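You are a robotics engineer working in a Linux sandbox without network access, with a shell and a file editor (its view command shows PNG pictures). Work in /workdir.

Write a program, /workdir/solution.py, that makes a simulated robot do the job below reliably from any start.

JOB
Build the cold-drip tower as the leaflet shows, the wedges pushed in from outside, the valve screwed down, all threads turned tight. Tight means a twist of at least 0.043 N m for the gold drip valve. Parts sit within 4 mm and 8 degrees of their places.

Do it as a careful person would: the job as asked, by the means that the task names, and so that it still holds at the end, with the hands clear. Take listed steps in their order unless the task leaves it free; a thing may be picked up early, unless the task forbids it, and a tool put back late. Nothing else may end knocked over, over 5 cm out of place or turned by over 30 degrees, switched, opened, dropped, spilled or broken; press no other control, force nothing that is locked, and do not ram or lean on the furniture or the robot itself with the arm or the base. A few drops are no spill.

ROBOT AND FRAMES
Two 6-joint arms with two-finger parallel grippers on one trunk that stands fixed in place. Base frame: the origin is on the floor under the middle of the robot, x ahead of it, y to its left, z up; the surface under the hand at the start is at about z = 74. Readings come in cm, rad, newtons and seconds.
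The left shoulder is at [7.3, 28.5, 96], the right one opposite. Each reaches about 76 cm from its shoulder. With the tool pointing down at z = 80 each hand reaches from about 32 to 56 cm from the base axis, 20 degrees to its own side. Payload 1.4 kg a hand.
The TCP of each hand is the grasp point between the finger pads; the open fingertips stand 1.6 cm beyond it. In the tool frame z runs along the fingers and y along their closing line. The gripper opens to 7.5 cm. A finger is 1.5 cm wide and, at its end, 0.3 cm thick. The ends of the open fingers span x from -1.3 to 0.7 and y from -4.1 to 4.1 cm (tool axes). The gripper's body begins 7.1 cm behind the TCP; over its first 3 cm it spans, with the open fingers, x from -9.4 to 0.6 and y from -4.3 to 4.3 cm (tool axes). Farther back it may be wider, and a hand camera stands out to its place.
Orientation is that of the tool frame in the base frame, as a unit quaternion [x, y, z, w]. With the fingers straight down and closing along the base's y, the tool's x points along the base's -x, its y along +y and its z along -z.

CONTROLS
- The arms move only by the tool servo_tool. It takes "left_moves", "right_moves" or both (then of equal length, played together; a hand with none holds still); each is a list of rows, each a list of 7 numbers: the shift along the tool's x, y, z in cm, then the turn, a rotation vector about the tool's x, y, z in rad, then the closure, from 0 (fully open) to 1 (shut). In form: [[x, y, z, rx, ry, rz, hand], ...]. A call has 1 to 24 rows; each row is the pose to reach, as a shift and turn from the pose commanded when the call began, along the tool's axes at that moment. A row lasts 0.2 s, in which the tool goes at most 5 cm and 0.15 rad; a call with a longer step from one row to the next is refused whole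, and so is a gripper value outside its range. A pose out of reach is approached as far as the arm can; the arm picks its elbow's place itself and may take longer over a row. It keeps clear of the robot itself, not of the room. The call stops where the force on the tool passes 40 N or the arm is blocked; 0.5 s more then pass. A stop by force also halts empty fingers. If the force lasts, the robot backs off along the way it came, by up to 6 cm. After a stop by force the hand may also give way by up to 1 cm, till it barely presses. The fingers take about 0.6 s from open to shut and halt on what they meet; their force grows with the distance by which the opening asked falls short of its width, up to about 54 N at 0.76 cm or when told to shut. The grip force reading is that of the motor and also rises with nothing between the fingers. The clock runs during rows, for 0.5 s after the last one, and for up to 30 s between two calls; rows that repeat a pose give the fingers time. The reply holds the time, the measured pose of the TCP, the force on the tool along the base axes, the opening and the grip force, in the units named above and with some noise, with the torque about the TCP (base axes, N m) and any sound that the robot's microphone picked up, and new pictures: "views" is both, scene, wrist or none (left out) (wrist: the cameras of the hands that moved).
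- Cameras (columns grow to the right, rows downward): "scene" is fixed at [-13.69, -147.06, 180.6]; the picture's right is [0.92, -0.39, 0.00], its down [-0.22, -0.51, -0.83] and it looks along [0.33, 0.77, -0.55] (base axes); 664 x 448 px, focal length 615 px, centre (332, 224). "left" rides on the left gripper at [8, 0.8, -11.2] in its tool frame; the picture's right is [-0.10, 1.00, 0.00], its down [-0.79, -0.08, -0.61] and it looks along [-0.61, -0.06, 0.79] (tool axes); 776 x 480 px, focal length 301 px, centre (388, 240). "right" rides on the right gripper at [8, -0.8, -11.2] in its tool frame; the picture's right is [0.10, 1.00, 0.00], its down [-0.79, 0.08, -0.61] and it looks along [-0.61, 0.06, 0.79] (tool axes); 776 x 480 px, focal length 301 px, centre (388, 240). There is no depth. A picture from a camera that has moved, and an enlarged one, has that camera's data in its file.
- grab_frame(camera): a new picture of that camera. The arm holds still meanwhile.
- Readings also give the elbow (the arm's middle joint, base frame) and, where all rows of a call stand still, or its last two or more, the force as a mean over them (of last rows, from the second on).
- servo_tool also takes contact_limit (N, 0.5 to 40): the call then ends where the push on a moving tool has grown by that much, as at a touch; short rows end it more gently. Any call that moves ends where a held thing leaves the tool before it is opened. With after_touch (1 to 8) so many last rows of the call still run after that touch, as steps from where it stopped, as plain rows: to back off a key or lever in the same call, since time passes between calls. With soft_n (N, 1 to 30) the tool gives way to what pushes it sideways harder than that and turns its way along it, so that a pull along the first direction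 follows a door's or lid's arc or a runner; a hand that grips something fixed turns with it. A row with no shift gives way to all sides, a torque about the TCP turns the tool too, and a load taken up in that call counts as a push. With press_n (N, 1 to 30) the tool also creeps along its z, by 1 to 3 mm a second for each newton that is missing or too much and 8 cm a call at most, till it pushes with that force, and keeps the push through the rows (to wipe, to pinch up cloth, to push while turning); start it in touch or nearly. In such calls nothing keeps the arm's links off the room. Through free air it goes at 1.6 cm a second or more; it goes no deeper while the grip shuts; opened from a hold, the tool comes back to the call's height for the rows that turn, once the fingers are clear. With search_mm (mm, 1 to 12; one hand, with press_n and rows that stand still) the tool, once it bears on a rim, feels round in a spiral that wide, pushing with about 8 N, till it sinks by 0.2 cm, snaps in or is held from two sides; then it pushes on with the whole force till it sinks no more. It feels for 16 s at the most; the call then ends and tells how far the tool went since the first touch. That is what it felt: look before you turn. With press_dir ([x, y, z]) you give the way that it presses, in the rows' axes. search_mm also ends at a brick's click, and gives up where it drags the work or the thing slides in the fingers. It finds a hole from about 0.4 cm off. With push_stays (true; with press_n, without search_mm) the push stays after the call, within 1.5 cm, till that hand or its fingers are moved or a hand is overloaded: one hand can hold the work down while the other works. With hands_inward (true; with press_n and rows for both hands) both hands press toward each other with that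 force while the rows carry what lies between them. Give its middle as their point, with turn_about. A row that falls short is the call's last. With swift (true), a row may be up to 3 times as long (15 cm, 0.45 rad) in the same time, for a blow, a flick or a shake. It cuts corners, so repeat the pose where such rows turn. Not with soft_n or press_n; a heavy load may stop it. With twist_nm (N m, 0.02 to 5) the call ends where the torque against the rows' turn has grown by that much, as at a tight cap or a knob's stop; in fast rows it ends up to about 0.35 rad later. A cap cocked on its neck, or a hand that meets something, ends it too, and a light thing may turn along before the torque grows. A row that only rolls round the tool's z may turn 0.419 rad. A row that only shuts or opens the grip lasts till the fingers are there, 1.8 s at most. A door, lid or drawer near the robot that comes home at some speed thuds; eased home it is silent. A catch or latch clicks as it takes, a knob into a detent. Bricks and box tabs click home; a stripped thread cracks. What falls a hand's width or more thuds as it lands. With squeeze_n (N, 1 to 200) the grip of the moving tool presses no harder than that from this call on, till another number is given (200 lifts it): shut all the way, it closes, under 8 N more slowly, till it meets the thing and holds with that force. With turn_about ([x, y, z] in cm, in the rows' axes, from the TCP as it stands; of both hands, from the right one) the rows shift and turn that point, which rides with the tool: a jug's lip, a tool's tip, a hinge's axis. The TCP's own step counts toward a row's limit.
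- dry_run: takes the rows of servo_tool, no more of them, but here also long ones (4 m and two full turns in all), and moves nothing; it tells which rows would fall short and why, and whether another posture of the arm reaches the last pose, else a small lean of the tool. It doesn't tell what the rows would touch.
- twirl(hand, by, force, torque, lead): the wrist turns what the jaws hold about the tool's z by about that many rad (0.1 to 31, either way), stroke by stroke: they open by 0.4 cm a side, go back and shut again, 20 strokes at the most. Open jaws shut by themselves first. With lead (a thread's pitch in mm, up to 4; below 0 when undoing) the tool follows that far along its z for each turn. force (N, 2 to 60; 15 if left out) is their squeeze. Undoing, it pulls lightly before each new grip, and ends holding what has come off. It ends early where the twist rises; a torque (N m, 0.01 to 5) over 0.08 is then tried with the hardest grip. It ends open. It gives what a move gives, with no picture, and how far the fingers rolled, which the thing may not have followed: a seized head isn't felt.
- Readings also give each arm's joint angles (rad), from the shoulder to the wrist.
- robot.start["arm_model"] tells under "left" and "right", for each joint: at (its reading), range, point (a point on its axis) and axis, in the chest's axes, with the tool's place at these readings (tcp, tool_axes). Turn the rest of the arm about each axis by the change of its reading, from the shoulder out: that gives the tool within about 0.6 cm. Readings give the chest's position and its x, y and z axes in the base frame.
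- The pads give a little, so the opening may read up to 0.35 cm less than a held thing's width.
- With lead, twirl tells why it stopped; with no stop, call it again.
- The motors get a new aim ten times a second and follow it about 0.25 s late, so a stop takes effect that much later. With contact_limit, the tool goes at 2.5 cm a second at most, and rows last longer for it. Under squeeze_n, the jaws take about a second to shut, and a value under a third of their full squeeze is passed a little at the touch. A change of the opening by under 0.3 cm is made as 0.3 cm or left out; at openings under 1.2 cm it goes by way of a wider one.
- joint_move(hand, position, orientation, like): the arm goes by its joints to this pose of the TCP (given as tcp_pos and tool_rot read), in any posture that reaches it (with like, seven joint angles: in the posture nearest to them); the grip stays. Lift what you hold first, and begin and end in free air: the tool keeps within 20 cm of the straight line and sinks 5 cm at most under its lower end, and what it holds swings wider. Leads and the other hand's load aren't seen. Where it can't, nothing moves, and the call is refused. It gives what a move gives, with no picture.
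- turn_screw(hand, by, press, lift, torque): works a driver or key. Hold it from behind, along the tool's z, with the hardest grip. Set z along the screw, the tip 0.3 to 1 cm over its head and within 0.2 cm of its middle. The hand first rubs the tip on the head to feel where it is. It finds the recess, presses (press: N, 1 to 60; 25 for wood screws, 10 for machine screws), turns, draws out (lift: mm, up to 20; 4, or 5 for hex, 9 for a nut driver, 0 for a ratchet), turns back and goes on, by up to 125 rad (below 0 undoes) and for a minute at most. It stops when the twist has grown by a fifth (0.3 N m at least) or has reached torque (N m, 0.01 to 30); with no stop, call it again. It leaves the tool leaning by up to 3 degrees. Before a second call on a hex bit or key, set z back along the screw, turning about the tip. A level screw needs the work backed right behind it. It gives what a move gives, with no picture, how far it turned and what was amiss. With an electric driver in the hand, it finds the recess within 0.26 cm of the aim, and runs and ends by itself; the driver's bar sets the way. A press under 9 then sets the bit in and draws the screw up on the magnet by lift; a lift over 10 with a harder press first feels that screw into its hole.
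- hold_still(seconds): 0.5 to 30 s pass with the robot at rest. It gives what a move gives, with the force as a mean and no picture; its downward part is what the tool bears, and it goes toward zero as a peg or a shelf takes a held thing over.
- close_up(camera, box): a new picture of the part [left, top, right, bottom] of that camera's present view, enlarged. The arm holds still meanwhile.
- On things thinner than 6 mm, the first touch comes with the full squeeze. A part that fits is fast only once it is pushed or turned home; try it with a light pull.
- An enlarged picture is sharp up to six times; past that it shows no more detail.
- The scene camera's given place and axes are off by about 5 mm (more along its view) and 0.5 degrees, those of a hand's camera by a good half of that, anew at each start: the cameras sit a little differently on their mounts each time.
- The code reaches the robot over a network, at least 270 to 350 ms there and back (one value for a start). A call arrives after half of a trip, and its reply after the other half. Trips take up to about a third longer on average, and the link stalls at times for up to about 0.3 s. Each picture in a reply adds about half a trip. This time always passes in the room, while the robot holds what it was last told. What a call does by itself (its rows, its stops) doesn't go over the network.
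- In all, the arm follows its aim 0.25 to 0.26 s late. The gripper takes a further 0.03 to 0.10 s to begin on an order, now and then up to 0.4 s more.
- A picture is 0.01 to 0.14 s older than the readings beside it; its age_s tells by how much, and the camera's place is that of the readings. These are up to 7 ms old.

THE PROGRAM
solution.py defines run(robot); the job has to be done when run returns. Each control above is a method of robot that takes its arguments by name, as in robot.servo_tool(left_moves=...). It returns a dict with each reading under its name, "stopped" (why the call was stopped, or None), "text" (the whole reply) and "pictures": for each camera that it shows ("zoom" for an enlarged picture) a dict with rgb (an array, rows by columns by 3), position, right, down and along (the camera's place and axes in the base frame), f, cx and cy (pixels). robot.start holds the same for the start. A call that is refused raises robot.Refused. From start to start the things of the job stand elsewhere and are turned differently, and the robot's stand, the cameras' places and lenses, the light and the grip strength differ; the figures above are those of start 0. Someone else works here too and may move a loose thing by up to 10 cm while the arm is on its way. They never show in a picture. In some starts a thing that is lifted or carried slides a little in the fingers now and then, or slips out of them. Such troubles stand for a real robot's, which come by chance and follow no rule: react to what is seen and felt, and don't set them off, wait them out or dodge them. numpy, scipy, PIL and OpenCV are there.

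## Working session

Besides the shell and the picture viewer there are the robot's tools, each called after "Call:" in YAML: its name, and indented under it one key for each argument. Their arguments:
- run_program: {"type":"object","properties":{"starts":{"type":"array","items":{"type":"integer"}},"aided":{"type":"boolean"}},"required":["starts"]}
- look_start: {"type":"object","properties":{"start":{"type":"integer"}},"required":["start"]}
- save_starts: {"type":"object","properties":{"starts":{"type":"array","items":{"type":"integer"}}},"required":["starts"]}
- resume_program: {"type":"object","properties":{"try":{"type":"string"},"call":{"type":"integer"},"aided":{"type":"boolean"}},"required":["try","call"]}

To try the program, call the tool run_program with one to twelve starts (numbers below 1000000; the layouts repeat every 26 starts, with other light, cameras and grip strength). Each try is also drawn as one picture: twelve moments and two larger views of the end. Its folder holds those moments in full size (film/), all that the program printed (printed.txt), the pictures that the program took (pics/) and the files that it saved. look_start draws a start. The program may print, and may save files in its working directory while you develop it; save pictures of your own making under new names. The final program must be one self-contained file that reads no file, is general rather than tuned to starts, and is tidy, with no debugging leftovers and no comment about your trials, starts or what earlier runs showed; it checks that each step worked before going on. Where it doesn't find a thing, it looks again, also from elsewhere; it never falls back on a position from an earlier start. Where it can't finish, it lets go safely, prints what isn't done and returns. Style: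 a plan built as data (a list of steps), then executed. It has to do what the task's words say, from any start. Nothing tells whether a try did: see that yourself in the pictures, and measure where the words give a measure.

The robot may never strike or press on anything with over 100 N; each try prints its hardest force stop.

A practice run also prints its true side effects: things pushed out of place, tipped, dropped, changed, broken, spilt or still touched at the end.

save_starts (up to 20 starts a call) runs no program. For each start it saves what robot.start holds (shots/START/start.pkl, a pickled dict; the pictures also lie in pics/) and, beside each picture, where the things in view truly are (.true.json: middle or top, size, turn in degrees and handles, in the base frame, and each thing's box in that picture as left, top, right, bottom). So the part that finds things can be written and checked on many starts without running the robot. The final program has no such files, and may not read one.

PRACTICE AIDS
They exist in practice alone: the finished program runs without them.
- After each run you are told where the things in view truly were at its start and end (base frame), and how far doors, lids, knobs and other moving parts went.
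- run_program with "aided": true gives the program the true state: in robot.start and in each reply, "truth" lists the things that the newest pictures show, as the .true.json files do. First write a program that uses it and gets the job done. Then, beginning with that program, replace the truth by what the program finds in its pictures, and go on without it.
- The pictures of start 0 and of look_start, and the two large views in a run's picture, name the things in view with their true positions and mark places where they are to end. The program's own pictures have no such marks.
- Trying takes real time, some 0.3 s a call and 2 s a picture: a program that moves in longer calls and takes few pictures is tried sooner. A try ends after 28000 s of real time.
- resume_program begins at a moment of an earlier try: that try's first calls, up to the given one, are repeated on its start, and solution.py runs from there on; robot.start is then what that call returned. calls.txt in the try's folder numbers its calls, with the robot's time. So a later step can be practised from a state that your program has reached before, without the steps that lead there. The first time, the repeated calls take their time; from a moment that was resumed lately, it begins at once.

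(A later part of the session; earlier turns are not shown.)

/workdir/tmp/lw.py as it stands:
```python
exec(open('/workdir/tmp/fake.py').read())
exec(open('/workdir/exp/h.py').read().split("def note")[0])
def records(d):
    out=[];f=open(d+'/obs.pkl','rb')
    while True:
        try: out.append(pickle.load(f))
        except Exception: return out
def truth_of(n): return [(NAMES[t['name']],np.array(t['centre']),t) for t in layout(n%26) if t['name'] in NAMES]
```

Call:
run_program:
  starts: [30,35,41,29,36,40,42,43,44,45]

```text
start 30: the program ran to its end; ended at 2508 s after 1474 calls; force stops 0; side effects: none; picture: runs/039_start30/film.png
truly, at the start (base frame, cm): walnut tower base middle [53.6, -1.3, 75.0], turned 90.0 degrees; walnut upright middle [56.8, 31.2, 86.3], turned -60.0 degrees; bamboo wedge middle [36.3, 18.1, 74.9], turned 166.0 degrees; walnut upright middle [61.2, 23.3, 86.3], turned -60.0 degrees; bamboo wedge middle [39.1, -12.2, 74.9], turned -45.0 degrees; short walnut shelf middle [32.3, 35.7, 75.7], turned 87.0 degrees; long walnut shelf middle [45.2, 33.0, 75.5], turned -101.0 degrees; gold drip dish middle [41.8, 6.0, 74.7], turned -103.0 degrees; small glass carafe middle [28.6, -28.4, 77.1], turned 96.0 degrees; white carafe collar middle [59.0, -46.9, 74.9], turned -91.0 degrees; short brewing glass middle [36.8, -30.7, 76.6], turned -122.0 degrees; steel tea basket middle [57.6, -16.4, 76.3], turned -175.0 degrees; white drip spreader middle [29.3, -12.9, 75.0], turned 11.0 degrees; tall blue water glass middle [48.9, -21.3, 77.7], turned 24.0 degrees; round walnut lid middle [30.0, 0.7, 74.8], turned -25.0 degrees; gold drip valve middle [42.4, -48.7, 74.8], turned 116.0 degrees
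truly, at the end (base frame, cm): walnut tower base middle [42.7, -6.0, 75.0], turned 30.0 degrees; walnut upright middle [36.5, -9.6, 86.3], turned -150.0 degrees; bamboo wedge middle [36.2, -9.8, 97.1], turned -149.0 degrees; walnut upright middle [48.9, -2.4, 86.3], turned -150.0 degrees; bamboo wedge middle [49.4, -2.1, 97.1], turned 31.0 degrees; short walnut shelf middle [42.8, -6.0, 86.2], turned 30.0 degrees; long walnut shelf middle [42.7, -5.9, 95.6], turned -150.0 degrees; short brewing glass middle [42.8, -5.9, 86.9], turned 88.0 degrees; steel tea basket middle [42.9, -5.8, 88.1], turned -161.0 degrees; white drip spreader middle [42.9, -5.8, 90.8], turned -95.0 degrees; tall blue water glass middle [42.6, -5.9, 97.4], turned -78.0 degrees; round walnut lid middle [42.7, -5.9, 101.3], turned -85.0 degrees; gold drip valve middle [42.6, -5.9, 99.6], turned 57.0 degrees; beech shelf rest middle [37.9, 29.1, 74.6], turned -97.0 degrees; beech valve rest middle [53.6, -39.0, 78.1], turned -90.0 degrees
short shelf: the short shelf has slipped

start 35: the program ran to its end; ended at 1438 s after 944 calls; force stops 0; side effects: dt low is still touched; picture: runs/039_start35/film.png
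truly, at the start (base frame, cm): walnut tower base middle [31.9, 5.2, 75.0], turned -167.0 degrees; walnut upright middle [46.0, 38.3, 86.3], turned -81.0 degrees; bamboo wedge middle [17.3, 9.8, 74.9], turned 111.0 degrees; walnut upright middle [47.4, 29.4, 86.3], turned -81.0 degrees; bamboo wedge middle [28.1, -5.3, 74.9], turned 7.0 degrees; short walnut shelf middle [24.5, 27.9, 75.8], turned -98.0 degrees; long walnut shelf middle [33.4, 26.7, 75.8], turned -98.0 degrees; gold drip dish middle [22.5, -20.3, 74.7], turned -19.0 degrees; small glass carafe middle [40.2, -31.1, 77.1], turned -129.0 degrees; white carafe collar middle [30.9, -11.1, 74.9], turned -155.0 degrees; short brewing glass middle [51.3, -15.9, 76.6], turned -56.0 degrees; steel tea basket middle [54.8, -29.2, 76.3], turned 26.0 degrees; white drip spreader middle [42.5, -8.3, 75.0], turned 176.0 degrees; tall blue water glass middle [35.0, -49.7, 77.7], turned -6.0 degrees; round walnut lid middle [32.6, -22.8, 74.8], turned -84.0 degrees; gold drip valve middle [21.9, -43.1, 74.8], turned 178.0 degrees
truly, at the end (base frame, cm): walnut tower base middle [25.0, -4.7, 75.0], turned -158.0 degrees; walnut upright middle [18.3, -7.4, 86.3], turned -159.0 degrees; bamboo wedge middle [17.2, 13.0, 74.9], turned 116.0 degrees; walnut upright middle [31.7, -2.1, 86.3], turned -158.0 degrees; bamboo wedge middle [34.9, -16.2, 74.9], turned 48.0 degrees; short walnut shelf middle [51.7, 3.1, 77.6], turned -90.0 degrees; long walnut shelf middle [33.4, 26.7, 75.8], turned -98.0 degrees; gold drip dish middle [25.1, -4.6, 76.2], turned -125.0 degrees; small glass carafe middle [25.1, -4.5, 79.0], turned 43.0 degrees; white carafe collar middle [25.1, -4.4, 82.1], turned 107.0 degrees; short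 brewing glass middle [51.3, -15.9, 76.6], turned -56.0 degrees; steel tea basket middle [54.8, -29.2, 76.3], turned 26.0 degrees; white drip spreader middle [43.3, -9.2, 75.0], turned 176.0 degrees; tall blue water glass middle [35.0, -49.7, 77.7], turned -6.0 degrees; round walnut lid middle [32.6, -22.8, 74.8], turned -84.0 degrees; gold drip valve middle [21.9, -43.1, 74.8], turned 178.0 degrees
second upright: the wedge has been moved
short shelf: the left arm cannot reach there
short shelf: the tower is not to be seen
short shelf: the tower is not to be seen
short shelf: the tower is not to be seen
short shelf: the tower is not to be seen
short shelf: the tower is not to be seen
short shelf: the tower is not to be seen
clear the left hand: the tower is not to be seen
clear the left hand: the tower is not to be seen
clear the left hand: the tower is not to be seen
clear the left hand: the tower is not to be seen
clear the left hand: the tower is not to be seen
clear the left hand: the tower is not to be seen
clear the left hand: the tower is not to be seen
Not done: short shelf, brewing glass, basket, spreader, long shelf, first wedge, press the first wedge home, second wedge, press the second wedge home, blue glass, lid, valve, screw the valve down, see to the first wedge, see to the second wedge

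start 41: the program ran to its end; ended at 2264 s after 1268 calls; force stops 0; side effects: none; picture: runs/039_start41/film.png
truly, at the start (base frame, cm): walnut tower base middle [45.2, 3.7, 75.0], turned -175.0 degrees; walnut upright middle [61.2, 44.7, 86.3], turned -69.0 degrees; bamboo wedge middle [44.6, -17.5, 74.9], turned 179.0 degrees; walnut upright middle [64.4, 36.3, 86.3], turned -69.0 degrees; bamboo wedge middle [29.5, 9.2, 74.9], turned 14.0 degrees; short walnut shelf middle [29.8, 39.1, 75.5], turned -95.0 degrees; long walnut shelf middle [37.8, 30.7, 75.8], turned -95.0 degrees; gold drip dish middle [46.9, -40.4, 74.7], turned -139.0 degrees; small glass carafe middle [31.1, -33.5, 77.1], turned 14.0 degrees; white carafe collar middle [26.5, -25.7, 74.9], turned 71.0 degrees; short brewing glass middle [34.9, -22.8, 76.6], turned -124.0 degrees; steel tea basket middle [54.2, -12.9, 76.3], turned -130.0 degrees; white drip spreader middle [68.2, -34.4, 75.0], turned 35.0 degrees; tall blue water glass middle [46.9, 19.5, 77.7], turned -153.0 degrees; round walnut lid middle [33.9, -12.9, 74.8], turned -178.0 degrees; gold drip valve middle [40.8, -38.9, 74.8], turned -108.0 degrees
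truly, at the end (base frame, cm): walnut tower base middle [38.0, 1.6, 75.0], turned 70.0 degrees; walnut upright middle [35.5, -5.1, 86.3], turned -110.0 degrees; bamboo wedge middle [35.3, -5.6, 97.1], turned -112.0 degrees; walnut upright middle [40.6, 8.4, 86.3], turned -110.0 degrees; bamboo wedge middle [40.7, 8.7, 97.1], turned 70.0 degrees; short walnut shelf middle [38.1, 1.6, 86.2], turned -110.0 degrees; long walnut shelf middle [38.0, 1.6, 95.6], turned 69.0 degrees; gold drip dish middle [38.1, 1.6, 76.2], turned 126.0 degrees; small glass carafe middle [38.0, 1.5, 79.0], turned -79.0 degrees; short brewing glass middle [38.0, 1.6, 86.9], turned 108.0 degrees; steel tea basket middle [38.0, 1.7, 88.1], turned -75.0 degrees; white drip spreader middle [38.0, 1.7, 90.8], turned 30.0 degrees; tall blue water glass middle [38.1, 1.7, 97.4], turned -20.0 degrees; round walnut lid middle [38.1, 1.6, 101.3], turned -58.0 degrees; gold drip valve middle [38.1, 1.7, 99.6], turned 65.0 degrees; beech shelf rest middle [37.3, 33.8, 74.6], turned -95.0 degrees
set the base: the fingers do not get to the base

start 29: the program ran to its end; ended at 2046 s after 1425 calls; force stops 0; side effects: none; picture: runs/039_start29/film.png
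truly, at the start (base frame, cm): walnut tower base middle [41.9, -13.9, 75.0], turned 87.0 degrees; walnut upright middle [55.2, 17.3, 86.3], turned -90.0 degrees; bamboo wedge middle [27.0, -11.3, 74.9], turned -16.0 degrees; walnut upright middle [55.3, 8.3, 86.3], turned -90.0 degrees; bamboo wedge middle [53.8, -17.5, 74.9], turned 14.0 degrees; short walnut shelf middle [24.7, 7.0, 75.8], turned -120.0 degrees; long walnut shelf middle [36.7, 16.1, 75.7], turned -82.0 degrees; gold drip dish middle [29.7, -39.2, 74.7], turned -103.0 degrees; small glass carafe middle [24.0, -59.0, 77.1], turned 49.0 degrees; white carafe collar middle [46.7, -62.6, 74.9], turned 111.0 degrees; short brewing glass middle [35.8, -48.7, 76.6], turned 93.0 degrees; steel tea basket middle [24.5, -24.6, 76.3], turned 177.0 degrees; white drip spreader middle [59.1, -44.5, 75.0], turned -30.0 degrees; tall blue water glass middle [60.3, -57.7, 77.7], turned -112.0 degrees; round walnut lid middle [47.5, -37.1, 74.8], turned -54.0 degrees; gold drip valve middle [55.4, -30.4, 74.8], turned -136.0 degrees
truly, at the end (base frame, cm): walnut tower base middle [41.2, 4.2, 75.0], turned 53.0 degrees; walnut upright middle [36.9, -1.6, 86.3], turned -126.0 degrees; bamboo wedge middle [46.2, -30.2, 74.9], turned 2.0 degrees; walnut upright middle [45.5, 9.9, 86.3], turned -127.0 degrees; bamboo wedge middle [53.8, -17.5, 74.9], turned 14.0 degrees; short walnut shelf middle [23.2, 6.8, 75.8], turned -101.0 degrees; long walnut shelf middle [50.8, -2.0, 76.2], turned -62.0 degrees; gold drip dish middle [41.2, 4.0, 76.2], turned 104.0 degrees; small glass carafe middle [41.1, 3.9, 79.0], turned 163.0 degrees; white carafe collar middle [41.1, 3.9, 82.1], turned -136.0 degrees; short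 brewing glass middle [35.8, -48.7, 76.6], turned 93.0 degrees; steel tea basket middle [24.5, -24.6, 76.3], turned 177.0 degrees; white drip spreader middle [59.1, -44.5, 75.0], turned -30.0 degrees; tall blue water glass middle [60.3, -57.7, 77.7], turned -112.0 degrees; round walnut lid middle [47.5, -37.1, 74.8], turned -54.0 degrees; gold drip valve middle [55.4, -30.4, 74.8], turned -136.0 degrees
first upright: the upright does not go into its place
dish: the dish is not where it was
short shelf: the short shelf has slipped
short shelf: the right arm cannot reach there
short shelf: the short shelf has slipped
short shelf: the wedge has been moved
short shelf: the lid has been moved
short shelf: the tower has moved
short shelf: the tower has moved
Not done: short shelf, brewing glass, basket, spreader, long shelf, first wedge, press the first wedge home, second wedge, press the second wedge home, blue glass, lid, valve, screw the valve down, see to the first wedge, see to the second wedge

start 36: the program ran to its end; ended at 2386 s after 1372 calls; force stops 0; side effects: none; picture: runs/039_start36/film.png
truly, at the start (base frame, cm): walnut tower base middle [44.1, -8.9, 75.0], turned 152.0 degrees; walnut upright middle [51.6, 21.8, 86.3], turned -83.0 degrees; bamboo wedge middle [26.5, -9.2, 74.9], turned 177.0 degrees; walnut upright middle [52.7, 12.8, 86.3], turned -83.0 degrees; bamboo wedge middle [51.7, -26.2, 74.9], turned 39.0 degrees; short walnut shelf middle [23.7, 9.7, 75.6], turned -110.0 degrees; long walnut shelf middle [38.4, 20.7, 75.4], turned -114.0 degrees; gold drip dish middle [36.7, -40.2, 74.7], turned -45.0 degrees; small glass carafe middle [20.6, -46.3, 77.1], turned -168.0 degrees; white carafe collar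 middle [52.2, -64.7, 74.9], turned -100.0 degrees; short brewing glass middle [44.8, -30.0, 76.6], turned -89.0 degrees; steel tea basket middle [58.7, -44.1, 76.3], turned -2.0 degrees; white drip spreader middle [40.5, -49.6, 75.0], turned -157.0 degrees; tall blue water glass middle [28.4, -26.9, 77.7], turned 106.0 degrees; round walnut lid middle [32.5, -59.1, 74.8], turned 170.0 degrees; gold drip valve middle [54.4, -34.0, 74.8], turned -105.0 degrees
truly, at the end (base frame, cm): walnut tower base middle [33.0, -9.1, 75.0], turned 60.0 degrees; walnut upright middle [29.4, -15.3, 86.3], turned -120.0 degrees; bamboo wedge middle [29.2, -15.7, 97.1], turned -120.0 degrees; walnut upright middle [36.6, -2.8, 86.3], turned -120.0 degrees; bamboo wedge middle [36.9, -2.3, 97.1], turned 57.0 degrees; short walnut shelf middle [33.0, -9.0, 86.2], turned -120.0 degrees; long walnut shelf middle [33.0, -9.0, 95.6], turned -120.0 degrees; tall blue water glass middle [33.0, -8.9, 97.4], turned -57.0 degrees; round walnut lid middle [32.9, -8.9, 101.3], turned 80.0 degrees; gold drip valve middle [33.0, -8.9, 99.6], turned 78.0 degrees; beech valve rest middle [48.6, -54.0, 78.1], turned -90.0 degrees; beech pourer rest middle [38.6, 76.5, 75.1], turned -90.0 degrees
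collar: the collar is not where it was

start 40: the program ran to its end; ended at 2304 s after 1339 calls; force stops 0; side effects: none; picture: runs/039_start40/film.png
truly, at the start (base frame, cm): walnut tower base middle [55.0, 5.9, 75.0], turned 77.0 degrees; walnut upright middle [56.7, 34.1, 86.3], turned -103.0 degrees; bamboo wedge middle [28.7, 7.5, 74.9], turned 102.0 degrees; walnut upright middle [54.8, 25.3, 86.3], turned -103.0 degrees; bamboo wedge middle [36.4, 9.4, 74.9], turned -82.0 degrees; short walnut shelf middle [28.6, 30.4, 75.8], turned -94.0 degrees; long walnut shelf middle [40.9, 29.6, 75.8], turned -85.0 degrees; gold drip dish middle [35.4, 1.2, 74.7], turned 5.0 degrees; small glass carafe middle [52.2, -28.5, 77.1], turned 71.0 degrees; white carafe collar middle [74.2, -27.9, 74.9], turned -34.0 degrees; short brewing glass middle [63.4, -23.8, 76.6], turned -174.0 degrees; steel tea basket middle [61.3, -34.2, 76.3], turned 82.0 degrees; white drip spreader middle [29.5, -22.5, 75.0], turned -107.0 degrees; tall blue water glass middle [45.2, -20.1, 77.7], turned 3.0 degrees; round walnut lid middle [41.7, -7.7, 74.8], turned -13.0 degrees; gold drip valve middle [25.8, -40.2, 74.8], turned -179.0 degrees
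truly, at the end (base frame, cm): walnut tower base middle [37.0, -13.5, 75.0], turned 170.0 degrees; walnut upright middle [44.1, -14.8, 86.3], turned 169.0 degrees; bamboo wedge middle [44.6, -14.9, 97.1], turned -10.0 degrees; walnut upright middle [30.0, -12.2, 86.3], turned 170.0 degrees; bamboo wedge middle [29.4, -12.1, 97.1], turned 167.0 degrees; short walnut shelf middle [37.0, -13.5, 86.2], turned 170.0 degrees; long walnut shelf middle [37.0, -13.5, 95.6], turned -11.0 degrees; gold drip dish middle [37.0, -13.6, 76.2], turned 131.0 degrees; small glass carafe middle [36.9, -13.7, 79.0], turned 64.0 degrees; white carafe collar middle [36.9, -13.7, 82.1], turned 48.0 degrees; short brewing glass middle [37.1, -13.5, 86.9], turned -92.0 degrees; steel tea basket middle [37.2, -13.5, 88.1], turned 71.0 degrees; white drip spreader middle [37.1, -13.6, 90.8], turned -119.0 degrees; tall blue water glass middle [36.9, -13.4, 97.4], turned -102.0 degrees; round walnut lid middle [37.0, -13.4, 101.3], turned -134.0 degrees; gold drip valve middle [36.9, -13.4, 99.6], turned 75.0 degrees

start 42: the program ran to its end; ended at 2908 s after 1753 calls; force stops 0; side effects: none; picture: runs/039_start42/film.png
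truly, at the start (base frame, cm): walnut tower base middle [43.2, -8.3, 75.0], turned 32.0 degrees; walnut upright middle [56.3, 17.0, 86.3], turned -92.0 degrees; bamboo wedge middle [27.3, -6.6, 74.9], turned 108.0 degrees; walnut upright middle [56.0, 8.0, 86.3], turned -92.0 degrees; bamboo wedge middle [59.3, -24.3, 74.9], turned 124.0 degrees; short walnut shelf middle [30.6, 15.6, 75.5], turned -103.0 degrees; long walnut shelf middle [44.1, 21.2, 75.8], turned -77.0 degrees; gold drip dish middle [28.5, -51.9, 74.7], turned -28.0 degrees; small glass carafe middle [25.7, -26.3, 77.1], turned -159.0 degrees; white carafe collar middle [51.3, -52.4, 74.9], turned 46.0 degrees; short brewing glass middle [37.5, -24.9, 76.6], turned 133.0 degrees; steel tea basket middle [48.0, -24.7, 76.3], turned 14.0 degrees; white drip spreader middle [37.6, -38.5, 75.0], turned 30.0 degrees; tall blue water glass middle [63.9, -36.2, 77.7], turned -59.0 degrees; round walnut lid middle [59.9, -2.6, 74.8], turned 12.0 degrees; gold drip valve middle [49.7, -37.6, 75.3], turned 60.0 degrees
truly, at the end (base frame, cm): walnut tower base middle [35.4, -9.3, 75.0], turned -110.0 degrees; walnut upright middle [33.0, -16.1, 86.3], turned -110.0 degrees; bamboo wedge middle [38.0, -2.1, 97.1], turned 70.0 degrees; walnut upright middle [37.8, -2.5, 86.3], turned -110.0 degrees; bamboo wedge middle [32.8, -16.5, 97.1], turned -110.0 degrees; short walnut shelf middle [35.4, -9.3, 86.2], turned -110.0 degrees; long walnut shelf middle [35.4, -9.3, 95.6], turned -110.0 degrees; gold drip dish middle [35.3, -9.3, 76.2], turned -93.0 degrees; small glass carafe middle [35.3, -9.4, 79.0], turned 77.0 degrees; white carafe collar middle [35.3, -9.3, 82.1], turned -19.0 degrees; short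 brewing glass middle [35.4, -9.4, 86.9], turned 7.0 degrees; steel tea basket middle [35.3, -9.4, 88.1], turned 89.0 degrees; white drip spreader middle [35.4, -9.5, 90.8], turned 164.0 degrees; tall blue water glass middle [35.3, -9.4, 97.4], turned -142.0 degrees; round walnut lid middle [35.3, -9.4, 101.3], turned -115.0 degrees; gold drip valve middle [35.3, -9.4, 99.6], turned 48.0 degrees
set the base: the carafe has been moved
second upright: the wedge has been moved
dish: the dish is not where it was

start 43: the program ran to its end; ended at 2608 s after 1597 calls; force stops 0; side effects: none; picture: runs/039_start43/film.png
truly, at the start (base frame, cm): walnut tower base middle [38.7, -11.0, 75.0], turned -172.0 degrees; walnut upright middle [63.3, 31.7, 86.3], turned -96.0 degrees; bamboo wedge middle [35.9, 11.4, 74.9], turned 154.0 degrees; walnut upright middle [62.4, 22.8, 86.3], turned -96.0 degrees; bamboo wedge middle [44.4, 8.4, 74.9], turned -69.0 degrees; short walnut shelf middle [24.8, 7.2, 75.3], turned -107.0 degrees; long walnut shelf middle [45.3, 30.8, 74.6], turned 131.0 degrees; gold drip dish middle [39.1, -40.6, 74.7], turned -78.0 degrees; small glass carafe middle [29.1, -41.0, 77.1], turned 160.0 degrees; white carafe collar middle [65.3, -42.8, 74.9], turned -134.0 degrees; short brewing glass middle [29.4, -25.4, 76.6], turned 59.0 degrees; steel tea basket middle [53.4, -24.6, 76.3], turned -50.0 degrees; white drip spreader middle [40.1, -51.3, 75.0], turned 27.0 degrees; tall blue water glass middle [43.8, -24.7, 77.7], turned -155.0 degrees; round walnut lid middle [58.0, -52.1, 74.8], turned -137.0 degrees; gold drip valve middle [38.3, -32.7, 74.8], turned -141.0 degrees
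truly, at the end (base frame, cm): walnut tower base middle [34.3, -5.9, 75.0], turned 90.0 degrees; walnut upright middle [34.3, 1.3, 86.3], turned -90.0 degrees; bamboo wedge middle [34.3, 1.8, 97.1], turned 91.0 degrees; walnut upright middle [34.3, -13.0, 86.3], turned -90.0 degrees; short walnut shelf middle [34.3, -5.8, 86.2], turned -90.0 degrees; long walnut shelf middle [34.3, -5.8, 95.6], turned 90.0 degrees; gold drip dish middle [34.2, -5.9, 76.2], turned 36.0 degrees; small glass carafe middle [34.1, -5.9, 79.0], turned 115.0 degrees; white carafe collar middle [34.2, -5.9, 82.1], turned -123.0 degrees; short brewing glass middle [34.2, -5.9, 86.9], turned 58.0 degrees; steel tea basket middle [34.2, -6.0, 88.1], turned 42.0 degrees; white drip spreader middle [34.1, -6.0, 90.8], turned 120.0 degrees; tall blue water glass middle [34.2, -5.9, 97.4], turned 87.0 degrees; round walnut lid middle [34.2, -6.0, 101.3], turned 165.0 degrees; gold drip valve middle [34.2, -5.9, 99.6], turned 84.0 degrees; beech valve rest middle [48.6, -44.0, 78.1], turned -90.0 degrees
dish: the dish has slipped
short shelf: the fingers do not get to the short shelf
short shelf: the fingers do not get to the short shelf
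long shelf: the fingers do not get to the long shelf
long shelf: the fingers do not get to the long shelf
long shelf: the fingers do not get to the long shelf
long shelf: the fingers do not get to the long shelf
long shelf: the fingers do not get to the long shelf

start 44: the program ran to its end; ended at 2265 s after 1378 calls; force stops 0; side effects: none; picture: runs/039_start44/film.png
truly, at the start (base frame, cm): walnut tower base middle [44.0, -19.4, 75.0], turned -173.0 degrees; walnut upright middle [61.3, 26.4, 86.3], turned -114.0 degrees; bamboo wedge middle [36.4, -4.7, 74.9], turned -13.0 degrees; walnut upright middle [57.6, 18.2, 86.3], turned -114.0 degrees; bamboo wedge middle [43.0, -8.3, 74.9], turned -112.0 degrees; short walnut shelf middle [25.4, 18.5, 75.8], turned -108.0 degrees; long walnut shelf middle [44.4, 24.2, 75.3], turned -108.0 degrees; gold drip dish middle [47.3, -34.3, 74.7], turned -43.0 degrees; small glass carafe middle [37.4, -34.3, 77.1], turned -152.0 degrees; white carafe collar middle [26.3, -35.1, 74.9], turned 59.0 degrees; short brewing glass middle [54.8, -7.1, 76.6], turned 134.0 degrees; steel tea basket middle [24.5, -49.1, 76.3], turned -62.0 degrees; white drip spreader middle [64.6, -46.5, 75.0], turned 8.0 degrees; tall blue water glass middle [56.9, -34.9, 77.7], turned -1.0 degrees; round walnut lid middle [43.8, -61.1, 74.8], turned 68.0 degrees; gold drip valve middle [56.7, -56.3, 74.8], turned 21.0 degrees
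truly, at the end (base frame, cm): walnut tower base middle [32.7, -6.0, 75.0], turned 70.0 degrees; walnut upright middle [35.2, 0.8, 86.3], turned -111.0 degrees; bamboo wedge middle [35.3, 1.2, 97.1], turned 69.0 degrees; walnut upright middle [30.2, -12.7, 86.3], turned -110.0 degrees; bamboo wedge middle [30.0, -13.1, 97.1], turned -111.0 degrees; short walnut shelf middle [32.7, -5.9, 86.2], turned -111.0 degrees; long walnut shelf middle [32.7, -5.9, 95.6], turned 69.0 degrees; gold drip dish middle [32.6, -6.0, 76.2], turned -153.0 degrees; small glass carafe middle [32.6, -6.2, 79.0], turned 98.0 degrees; short brewing glass middle [32.8, -5.8, 86.9], turned 24.0 degrees; steel tea basket middle [32.9, -5.8, 88.1], turned 126.0 degrees; white drip spreader middle [32.8, -5.8, 90.8], turned 92.0 degrees; tall blue water glass middle [32.6, -6.0, 97.4], turned -90.0 degrees; round walnut lid middle [32.6, -6.0, 101.3], turned 41.0 degrees; gold drip valve middle [32.6, -6.0, 99.6], turned 30.0 degrees; beech valve rest middle [51.4, -49.7, 78.1], turned -95.0 degrees
second upright: the carafe has been moved
valve: the fingers do not get to the valve

start 45: the program ran to its end; ended at 2588 s after 1601 calls; force stops 0; side effects: none; picture: runs/039_start45/film.png
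truly, at the start (base frame, cm): walnut tower base middle [42.8, -2.0, 75.0], turned 157.0 degrees; walnut upright middle [60.7, 32.6, 86.3], turned -123.0 degrees; bamboo wedge middle [41.9, -18.6, 74.9], turned -171.0 degrees; walnut upright middle [55.9, 25.0, 86.3], turned -123.0 degrees; bamboo wedge middle [21.9, -12.3, 74.9], turned -25.0 degrees; short walnut shelf middle [22.4, 5.8, 74.6], turned -83.0 degrees; long walnut shelf middle [42.3, 29.6, 75.7], turned 72.0 degrees; gold drip dish middle [35.2, -58.0, 74.7], turned 0.0 degrees; small glass carafe middle [35.2, -46.7, 77.1], turned -107.0 degrees; white carafe collar middle [51.4, -53.9, 74.9], turned -130.0 degrees; short brewing glass middle [36.3, -24.9, 76.6], turned 108.0 degrees; steel tea basket middle [60.6, -40.4, 76.3], turned 81.0 degrees; white drip spreader middle [38.5, -38.8, 75.0], turned -160.0 degrees; tall blue water glass middle [51.3, -21.6, 77.7], turned 53.0 degrees; round walnut lid middle [50.8, -34.4, 74.8], turned 166.0 degrees; gold drip valve middle [28.3, -33.1, 74.8], turned -126.0 degrees
truly, at the end (base frame, cm): walnut tower base middle [42.1, 10.8, 75.0], turned 86.0 degrees; walnut upright middle [42.6, 18.0, 86.3], turned -95.0 degrees; bamboo wedge middle [41.5, 3.2, 97.1], turned -94.0 degrees; walnut upright middle [41.6, 3.6, 86.3], turned -94.0 degrees; bamboo wedge middle [42.7, 18.4, 97.1], turned 85.0 degrees; short walnut shelf middle [42.1, 10.8, 86.2], turned -94.0 degrees; long walnut shelf middle [42.1, 10.8, 95.6], turned 86.0 degrees; gold drip dish middle [42.1, 10.7, 76.2], turned 127.0 degrees; small glass carafe middle [42.1, 10.6, 79.0], turned -11.0 degrees; short brewing glass middle [42.2, 10.9, 86.9], turned 167.0 degrees; steel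 tea basket middle [42.3, 10.9, 88.1], turned 31.0 degrees; white drip spreader middle [42.2, 10.9, 90.8], turned -87.0 degrees; tall blue water glass middle [42.1, 10.9, 97.4], turned -62.0 degrees; round walnut lid middle [42.1, 10.9, 101.3], turned 95.0 degrees; gold drip valve middle [42.1, 10.9, 99.6], turned 90.0 degrees; beech valve rest middle [48.6, -44.0, 78.1], turned -90.0 degrees
short shelf: the right arm was stopped: it was held back
short shelf: the short shelf has slipped
short shelf: the long shelf has been moved
```

```bash
cd /workdir; awk '/STEP short shelf/{f=1} f' runs/039_start35/log.txt | cut -c1-200 | head -30; echo; awk '/STEP short shelf/{f=1} f' runs/039_start29/log.txt | grep -v searched | cut -c1-200 | head -60
```

```text
 541  921.4 STEP short shelf
 541  921.4 PICK short shelf left cost 7.12 tilt 4 [24.71 27.76 75.78]
 551  945.0   steer l tool z8.12 [ 0.4 -1.3 -0.7] [-4 -3  3] x0.3 F [-0.8, -2.0, 2.9] w 7.29  l:lon91 l:res29! l:bas98 l:rac97 l:sho92 l:sho94
 553  948.6   steer l tool z5.32 [-1.4  0.9 -0.6] [-3  1  2] x0.6 F [-0.7, -3.1, 4.2] w 7.29  l:sho94
 555  952.0   steer l tool z3.17 [-0.3  0.1 -1.1] [-2  5  4] x0.7 F [-0.7, -2.6, 3.6] w 7.29  l:sho86
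 559  961.1   held [-0.15  0.26  1.05 -3.56  1.29 -3.19] w 5.75
 559  961.1 PLACE short shelf
 570  972.7   cams [[17.0, 8.0, 113.0], [30.0, -30.0, 115.0]]
 575  979.5   steer l short shelf z25.87 [-0.4  1.  -0. ] [-6  3  1] x0.3 F [-4.6, 6.3, -4.7] w 5.75 8 l:upr- l:upr78 l:sho88 r:upr77 r:upr- r:sho85 r:upr- r:upr84 r:sho89
 580  984.5   steer l short shelf z24.65 [-0.2  0.9 -0.8] [ 7 -1  2] x1.1 F [5.0, -6.7, 1.8] w 5.75 89 l:upr- l:upr- l:sho89 r:upr87 r:upr- r:sho66 r:upr- r:upr99 r:sho85
 585  989.4   steer l short shelf z24.56 [-0.5 -0.4  0.1] [0 1 1] x0.5 F [4.7, -5.3, 2.7] w 5.75 88 l:upr- l:upr- l:sho89 r:upr90 r:upr- r:sho62 r:upr- r:upr98 r:sho87
 590  994.2   DROP short shelf True gate 12.6 out 12.16 [0.5 2. ] 89 r:upr- r:sho73 r:upr- r:upr95 r:sho83
 595  999.3   steer l short shelf z21.32 [ 0.4 -0.8  1.5] [-3  0 -1] x1.5 F [6.1, -6.2, 1.6] w 5.75 86 l:upr- l:upr- l:sho86 r:upr86 r:upr- r:sho82 r:upr- r:upr87 r:sho86
 600 1004.1   steer l short shelf z21.65 [-0.5  1.4 -1.8] [ 6  6 -3] x1.4 F [4.9, -6.3, 1.9] w 5.75 83 l:upr- l:upr- l:sho85 r:upr86 r:upr- r:sho71 r:upr- r:upr87 r:sho84
 605 1008.9   steer l short shelf z21.40 [ 0.1 -0.8  0.7] [-1  2 -2] x0.7 F [4.8, -6.0, 1.5] w 5.75 86 l:upr- l:upr- l:sho86 r:upr90 r:upr- r:sho72 r:upr- r:upr86 r:sho86
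 620 1023.5   DROP short shelf True gate 9.5 out 9.25 [ 0.  -0.3] 77 r:upr- r:sho83 r:upr- r:upr82 r:sho86
 625 1028.8   steer l short shelf z20.47 [ -0.2  -0.5 -19.6] [24 71  6] x19.6 F [1.4, -2.3, 14.4] w 5.75 l:sho53 r:upr4! r:upr79 r:upr- r:sho45! r:sho80 r:upr- r:upr75 r:sho88
 630 1034.0   steer l short shelf z20.57 [ -0.3   1.2 -20.5] [ 23  62 -14] x20.5 F [-5.1, 3.6, 5.3] w 5.75 69 l:upr- l:upr- l:sho60 r:upr80 r:upr- r:sho63 r:upr- r:upr80 r:sho81
 635 1039.2   steer l short shelf z20.53 [ -0.1   0.9 -20.2] [ 21  65 -11] x20.2 F [-5.4, 3.7, 4.9] w 5.75 68 l:upr- l:upr- l:sho53 r:upr82 r:upr- r:sho65 r:upr- r:upr80 r:sho78
 641 1046.2   steer l short shelf z19.24 [  7.5  12.9 -30.7] [ 57 -32  61] x30.7 F [0.6, 0.4, 2.9] w 5.78 r85 r:upr- r:sho20! r:sho34! r:upr- r:upr21! r:upr75 r:sho14! r:sho23!
 647 1053.3   steer l short shelf z18.88 [  7.8  10.5 -27.4] [ 74 -27  77] x27.4 F [1.9, -0.7, 4.0] w 5.78 sho- r:upr78 r:upr- r:sho23! r:sho22! r:upr- r:upr71 r:sho11! r:sho14!
 653 1060.4   steer l short shelf z19.62 [  4.3   9.2 -34.9] [ 31 169  37] x34.9 F [1.2, -0.1, 3.3] w 5.78 - l:upr- l:sho- r:upr77 r:upr- r:sho34! r:sho75 r:upr- r:upr91 r:sho88
 659 1068.3   steer l short shelf z18.88 [  5.9  11.1 -50.5] [87 34 36] x50.5 F [0.5, 0.3, 3.5] w 5.78 sho- r:upr82 r:upr- r:sho26! r:sho40! r:upr- r:upr80 r:sho15! r:sho30!
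 665 1075.9   steer l short shelf z18.85 [  5.4  10.6 -50.1] [89 31 32] x50.1 F [-0.1, -0.5, 4.6] w 5.78 sho- r:upr70 r:upr- r:sho30! r:sho43! r:upr- r:upr81 r:sho15! r:sho28!
 671 1083.6   steer l short shelf z18.84 [  5.4  10.3 -50. ] [90 31 29] x50.0 F [-0.2, 0.0, 3.5] w 5.78 sho- r:upr70 r:upr- r:sho30! r:sho37! r:upr- r:upr81 r:sho15! r:sho32!
 679 1095.1   steer l short shelf z18.78 [  7.9   9.7 -72.4] [100  39  26] x72.4 F [0.9, -0.2, 6.0] w 5.78 sho- r:upr78 r:upr- r:sho27! r:sho42! r:upr- r:upr79 r:sho15! r:sho35!
 687 1106.8   steer l short shelf z18.74 [  7.6   9.5 -72.1] [101  40  23] x72.1 F [-0.3, 0.6, 6.0] w 5.78 sho- r:upr80 r:upr- r:sho26! r:sho42! r:upr- r:upr79 r:sho13! r:sho33!
 695 1118.5   steer l short shelf z18.73 [  7.7   9.3 -72. ] [100  40  22] x72.0 F [-1.3, 0.1, 5.7] w 5.78 sho- r:upr79 r:upr- r:sho27! r:sho43! r:upr- r:upr80 r:sho10! r:sho33!
 700 1124.2   steer l short shelf z21.20 [ 1.  10.6  2.2] [-25 107 -42] x10.7 F [-5.9, 5.8, -5.7] w 5.78  l:sho- r:upr5! r:upr86 r:upr- r:sho12! r:sho69 r:upr- r:upr84 r:sho75
 705 1129.8   steer l short shelf z21.37 [ 5.2 -9.2  0.9] [15 29  8] x9.2 F [-7.8, 3.3, -4.0] w 5.78 - l:upr- l:sho- r:upr10! r:upr77 r:upr- r:sho51 r:upr- r:upr87 r:sho72

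 796 1186.8 STEP short shelf
 796 1186.8 PICK short shelf left cost 0.92 tilt 35 [36.26 16.32 75.69]
 805 1208.0   steer l tool z6.84 [-0.4 -0.2 -3.7] [ 0 -1  4] x0.7 F [-0.2, 1.8, 3.0] w 7.28 :res57 l:rac93 l:upr91 l:dis98 l:sta69 l:col71 l:wed86 l:sho60 l:sho58
 807 1211.8   steer l tool z4.57 [-2.4 -0.7 -2.3] [ 2 10  1] x1.0 F [0.4, 2.2, 3.5] w 7.28  l:sho55
 809 1215.3   steer l tool z2.74 [-0.4  0.7 -0.8] [0 6 0] x0.5 F [0.4, 1.4, 3.4] w 7.28  l:sho52
 812 1221.1 TROUBLE the short shelf has slipped
 820 1241.1 PICK short shelf left cost 2.41 tilt 20 [36.34 16.2  75.78]
 827 1252.7   steer l tool z7.21 [ 0.3 -0.3  0.8] [ 0 -4 -7] x0.2 F [-0.7, 1.7, 2.8] w 7.25 :res72 l:rac99 l:upr91 l:dis76 l:wed92 l:lid85 l:wed85 l:sho68 l:sho66
 829 1256.2   steer l tool z4.91 [-0.5 -0.2 -1.6] [ 1  2 -5] x0.6 F [0.4, 1.2, 3.3] w 7.25  l:sho63
 831 1259.6   steer l tool z2.80 [ 0.9 -1.7 -0.3] [ 1 -1 -1] x1.1 F [-1.1, 1.9, 2.9] w 7.25  l:sho59
 833 1262.5   steer l tool z2.83 [-0.1 -0.1 -0.7] [ 4  4 -1] x0.5 F [0.6, 1.4, 2.4] w 7.25  l:sho59
 836 1268.4   held [ 0.71 -0.24  0.69  6.25  5.67  1.12] w 5.77
 836 1268.4 PLACE the table
 843 1280.2   cams [[42.0, 10.0, 86.0]]
 845 1285.8   steer l short shelf z2.20 [ 1.5 -0.8 -2. ] [-10   1  -1] x0.5 F [-3.5, 2.1, 2.4] w 5.77 :upr86 l:rac100 l:dis60 l:bas62 l:wed82 l:col76 l:upr- l:sho54 l:sho53
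 847 1288.8   steer l short shelf z0.49 [ 0.5 -0.9  2.1] [-8 -2 -4] x1.0 F [0.0, -0.9, 1.4] w 5.77  l:sho58
 849 1291.6   steer l short shelf z0.48 [ 0.9 -1.6  2.2] [-9 -6 -4] x1.1 F [-7.1, 3.5, 0.2] w 5.77  l:sho58
 851 1294.4   steer l short shelf z0.47 [ 1.2 -1.4  2.3] [-8 -5 -1] x1.1 F [-7.4, 3.7, -0.1] w 5.77  l:sho56
 853 1297.2   steer l short shelf z0.47 [ 1.4 -1.2  2.3] [-8 -6 -1] x1.1 F [-8.1, 4.8, 0.7] w 5.77  l:sho57
 855 1300.0   steer l short shelf z0.47 [ 1.2 -1.4  2.3] [-8 -6 -1] x1.2 F [-9.7, 5.5, -0.3] w 5.77  l:sho58
 857 1302.8   steer l short shelf z0.50 [ 1.5 -1.   2. ] [ -3 -10  -1] x1.0 F [-8.9, 4.5, -0.9] w 5.77  l:sho60
 859 1305.5   DROP short shelf True gate 0.3 out 0.05 [ 2.1 -1.2]  l:sho55
 863 1312.5   check [ 2.  -1.1  0.2  0.6 -5.9  0.9]  l:sho65
 863 1312.5 PICK short shelf right cost 3.97 tilt 4 [48.81 -2.89 74.58]
 873 1338.9   steer r tool z6.38 [2.4 2.2 5.5] [ 12 -11  -3] x1.1 F [12.6, 7.1, -0.8] w 7.34  r:bas96 r:upr86 r:dis66 r:rac100 r:res94 r:col79 r:sho64 r:sho65
 875 1342.3   steer r tool z3.92 [2.4 0.1 2.1] [  2 -12   1] x1.0 F [0.1, -1.0, 2.3] w 7.34  r:sho69
 877 1345.6   steer r tool z2.02 [-0.2  0.4 -0.9] [ 0 -3  0] x0.6 F [1.1, -0.6, 2.5] w 7.34  r:sho67
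 881 1353.5   held [-0.49  0.06 -0.75  2.19 -2.91 -2.65] w 5.77
 881 1353.5 PLACE short shelf
 896 1374.6   cams [[22.0, -15.0, 113.0], [19.0, 20.0, 109.0]]
 901 1380.9   steer r short shelf z25.98 [ 1.  -1.3 -0.5] [ 4 -4  0] x0.4 F [3.5, 3.3, 3.0] w 5.77 ! r:upr- r:upr69 r:sho92 l:upr86 l:upr- l:sho66 l:upr- l:upr85 l:sho76
 906 1386.3   steer r short shelf z24.32 [ 0.5 -1.4  3. ] [ 6 -4 -6] x1.5 F [5.2, 6.1, 3.0] w 5.77 1! r:upr- r:upr- r:sho90 l:upr93 l:upr- l:sho54 l:upr- l:upr97 l:sho71
 911 1391.4   steer r short shelf z24.60 [-0.1 -0.3  0.2] [5 8 5] x0.6 F [5.5, 5.1, 1.8] w 5.77 2! r:upr- r:upr- r:sho89 l:upr97 l:upr- l:sho60 l:upr- l:upr98 l:sho71
 916 1396.8   DROP short shelf True gate 12.6 out 12.31 [-0.1 -0.4] 94 l:upr- l:sho55 l:upr- l:upr94 l:sho69
 921 1402.4   steer r short shelf z21.20 [ 0.5 -0.4  3.2] [ 3 -5 -2] x3.2 F [4.8, 5.6, 1.5] w 5.77 3! r:upr- r:upr- r:sho79 l:upr88 l:upr- l:sho63 l:upr- l:upr85 l:sho72
 926 1407.6   steer r short shelf z21.38 [ 0.4 -0.1  1.4] [ 7 -6 -1] x0.7 F [4.7, 5.3, 1.6] w 5.77 5! r:upr- r:upr- r:sho86 l:upr93 l:upr- l:sho56 l:upr- l:upr87 l:sho74
 941 1423.3   DROP short shelf False gate 9.5 out 9.41 [-0.  -0.1] 90 l:upr- l:sho60 l:upr- l:upr88 l:sho73
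 946 1428.4   steer r short shelf z21.48 [-0.3 -0.1  0.5] [ 1 -2  1] x0.3 F [5.1, 5.1, 1.3] w 5.77 1! r:upr- r:upr- r:sho89 l:upr90 l:upr- l:sho62 l:upr- l:upr85 l:sho73
 961 1444.3   DROP short shelf False gate 9.5 out 9.41 [-0.2 -0.4] 90 l:upr- l:sho57 l:upr- l:upr86 l:sho72
 966 1449.4   steer r short shelf z21.35 [0.8 0.8 1.8] [ 2 -4  1] x0.9 F [-0.8, 0.6, -4.4] w 5.77 1! r:upr- r:upr- r:sho92 l:upr90 l:upr- l:sho59 l:upr- l:upr89 l:sho72
 976 1460.0   DROP short shelf False gate 9.5 out 9.44 [0.8 0.7] 89 l:upr- l:sho63 l:upr- l:upr85 l:sho72
 981 1465.3   steer r short shelf z21.24 [-1.3 -0.6  2.8] [  2 -11   0] x1.4 F [5.5, 4.5, 1.4] w 5.77 4! r:upr- r:upr- r:sho88 l:upr92 l:upr- l:sho61 l:upr- l:upr85 l:sho72
 986 1470.5   steer r short shelf z21.34 [-1.4 -1.   1.8] [  1 -13   7] x1.4 F [5.0, 5.4, 2.7] w 5.77 4! r:upr- r:upr- r:sho87 l:upr94 l:upr- l:sho63 l:upr- l:upr87 l:sho73
 991 1475.9   steer r short shelf z21.34 [-1.7 -0.3  1.8] [  3 -13  -8] x1.7 F [4.6, 5.6, 1.0] w 5.77 2! r:upr- r:upr- r:sho88 l:upr90 l:upr- l:sho59 l:upr- l:upr87 l:sho74
 996 1481.1   steer r short shelf z21.37 [-1.2 -0.9  1.5] [ -2 -18  -4] x1.3 F [4.9, 5.2, 1.7] w 5.77 5! r:upr- r:upr- r:sho90 l:upr91 l:upr- l:sho65 l:upr- l:upr86 l:sho75
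1001 1486.5   steer r short shelf z21.31 [-1.4 -0.7  2.1] [ 2 -2  0] x1.4 F [7.1, 3.9, 2.6] w 5.77 9! r:upr- r:upr- r:sho89 l:upr92 l:upr- l:sho60 l:upr- l:upr86 l:sho74
1006 1491.8   steer r short shelf z21.47 [-0.9 -1.4  0.4] [ 2  3 -5] x1.4 F [5.8, 4.2, 0.9] w 5.77 0! r:upr- r:upr- r:sho90 l:upr92 l:upr- l:sho62 l:upr- l:upr88 l:sho74
1011 1497.1   steer r short shelf z21.41 [-1.5 -0.4  0.9] [ 6 -2 -2] x1.5 F [3.0, 1.0, 0.2] w 5.77 0! r:upr- r:upr- r:sho88 l:upr88 l:upr- l:sho61 l:upr- l:upr86 l:sho75
1016 1502.3   steer r short shelf z21.31 [-1.5 -0.5  1.9] [ 6 -6 -2] x1.6 F [5.4, 4.6, 1.3] w 5.77 0! r:upr- r:upr- r:sho90 l:upr91 l:upr- l:sho62 l:upr- l:upr88 l:sho75
1031 1518.2   DROP short shelf False gate 9.5 out 9.41 [-1.7 -0.6] 86 l:upr- l:sho62 l:upr- l:upr84 l:sho73
1036 1523.3   steer r short shelf z21.32 [ 2.2 -0.3  1.8] [-1  0 -2] x2.2 F [3.4, 4.6, -0.3] w 5.77 2! r:upr- r:upr- r:sho86 l:upr91 l:upr- l:sho61 l:upr- l:upr83 l:sho76
1041 1528.6   steer r short shelf z21.55 [ 2.4 -0.5 -0.4] [-2 12  2] x2.4 F [-1.8, -1.2, -4.7] w 5.77 3! r:upr- r:upr- r:sho89 l:upr92 l:upr- l:sho60 l:upr- l:upr85 l:sho76
1046 1534.0   steer r short shelf z21.57 [ 2.4 -1.3 -0.5] [-3 -2  2] x2.4 F [-6.1, -3.7, -3.9] w 5.77 4! r:upr- r:upr- r:sho88 l:upr90 l:upr- l:sho62 l:upr- l:upr86 l:sho74
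1051 1539.2   steer r short shelf z21.54 [ 2.  -0.3 -0.2] [-10   2  -3] x2.0 F [-5.0, -2.1, -3.0] w 5.77 2! r:upr- r:upr- r:sho90 l:upr90 l:upr- l:sho56 l:upr- l:upr85 l:sho75
1056 1544.7   steer r short shelf z21.44 [1.6 0.1 0.8] [-5  3 -4] x1.6 F [-6.1, -3.5, -4.7] w 5.77 3! r:upr- r:upr- r:sho90 l:upr92 l:upr- l:sho59 l:upr- l:upr87 l:sho75
1061 1550.0   steer r short shelf z21.43 [1.8 0.2 0.9] [-5  3 -5] x1.7 F [-4.5, -3.4, -4.4] w 5.77 3! r:upr- r:upr- r:sho91 l:upr92 l:upr- l:sho59 l:upr- l:upr88 l:sho75
1066 1555.4   steer r short shelf z21.53 [ 1.2  0.7 -0. ] [ 0  4 -2] x1.2 F [-5.6, -4.9, -5.2] w 5.77 3! r:upr- r:upr- r:sho88 l:upr91 l:upr- l:sho57 l:upr- l:upr87 l:sho76
1071 1560.7   steer r short shelf z21.46 [1.5 0.5 0.7] [ 0  2 -5] x1.5 F [-6.0, -5.4, -4.5] w 5.77 5! r:upr- r:upr- r:sho87 l:upr90 l:upr- l:sho55 l:upr- l:upr89 l:sho74
1081 1571.2   DROP short shelf False gate 9.5 out 9.47 [14.6  5.7] 90 l:upr- l:sho60 l:upr- l:upr86 l:sho70
1086 1576.1   steer r short shelf z21.35 [13.3  3.7  1.4] [ 5 -7 71] x13.3 F [-6.0, -6.0, -4.7] w 5.77 :sho68 l:upr15! l:upr75 l:upr- l:sho60 l:upr- l:upr12! l:upr90 l:sho66
```

```bash
cd /workdir && python3 tmp/ov.py 039_start35 619 620 622 623 624 625
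```

```text
(no output)
```

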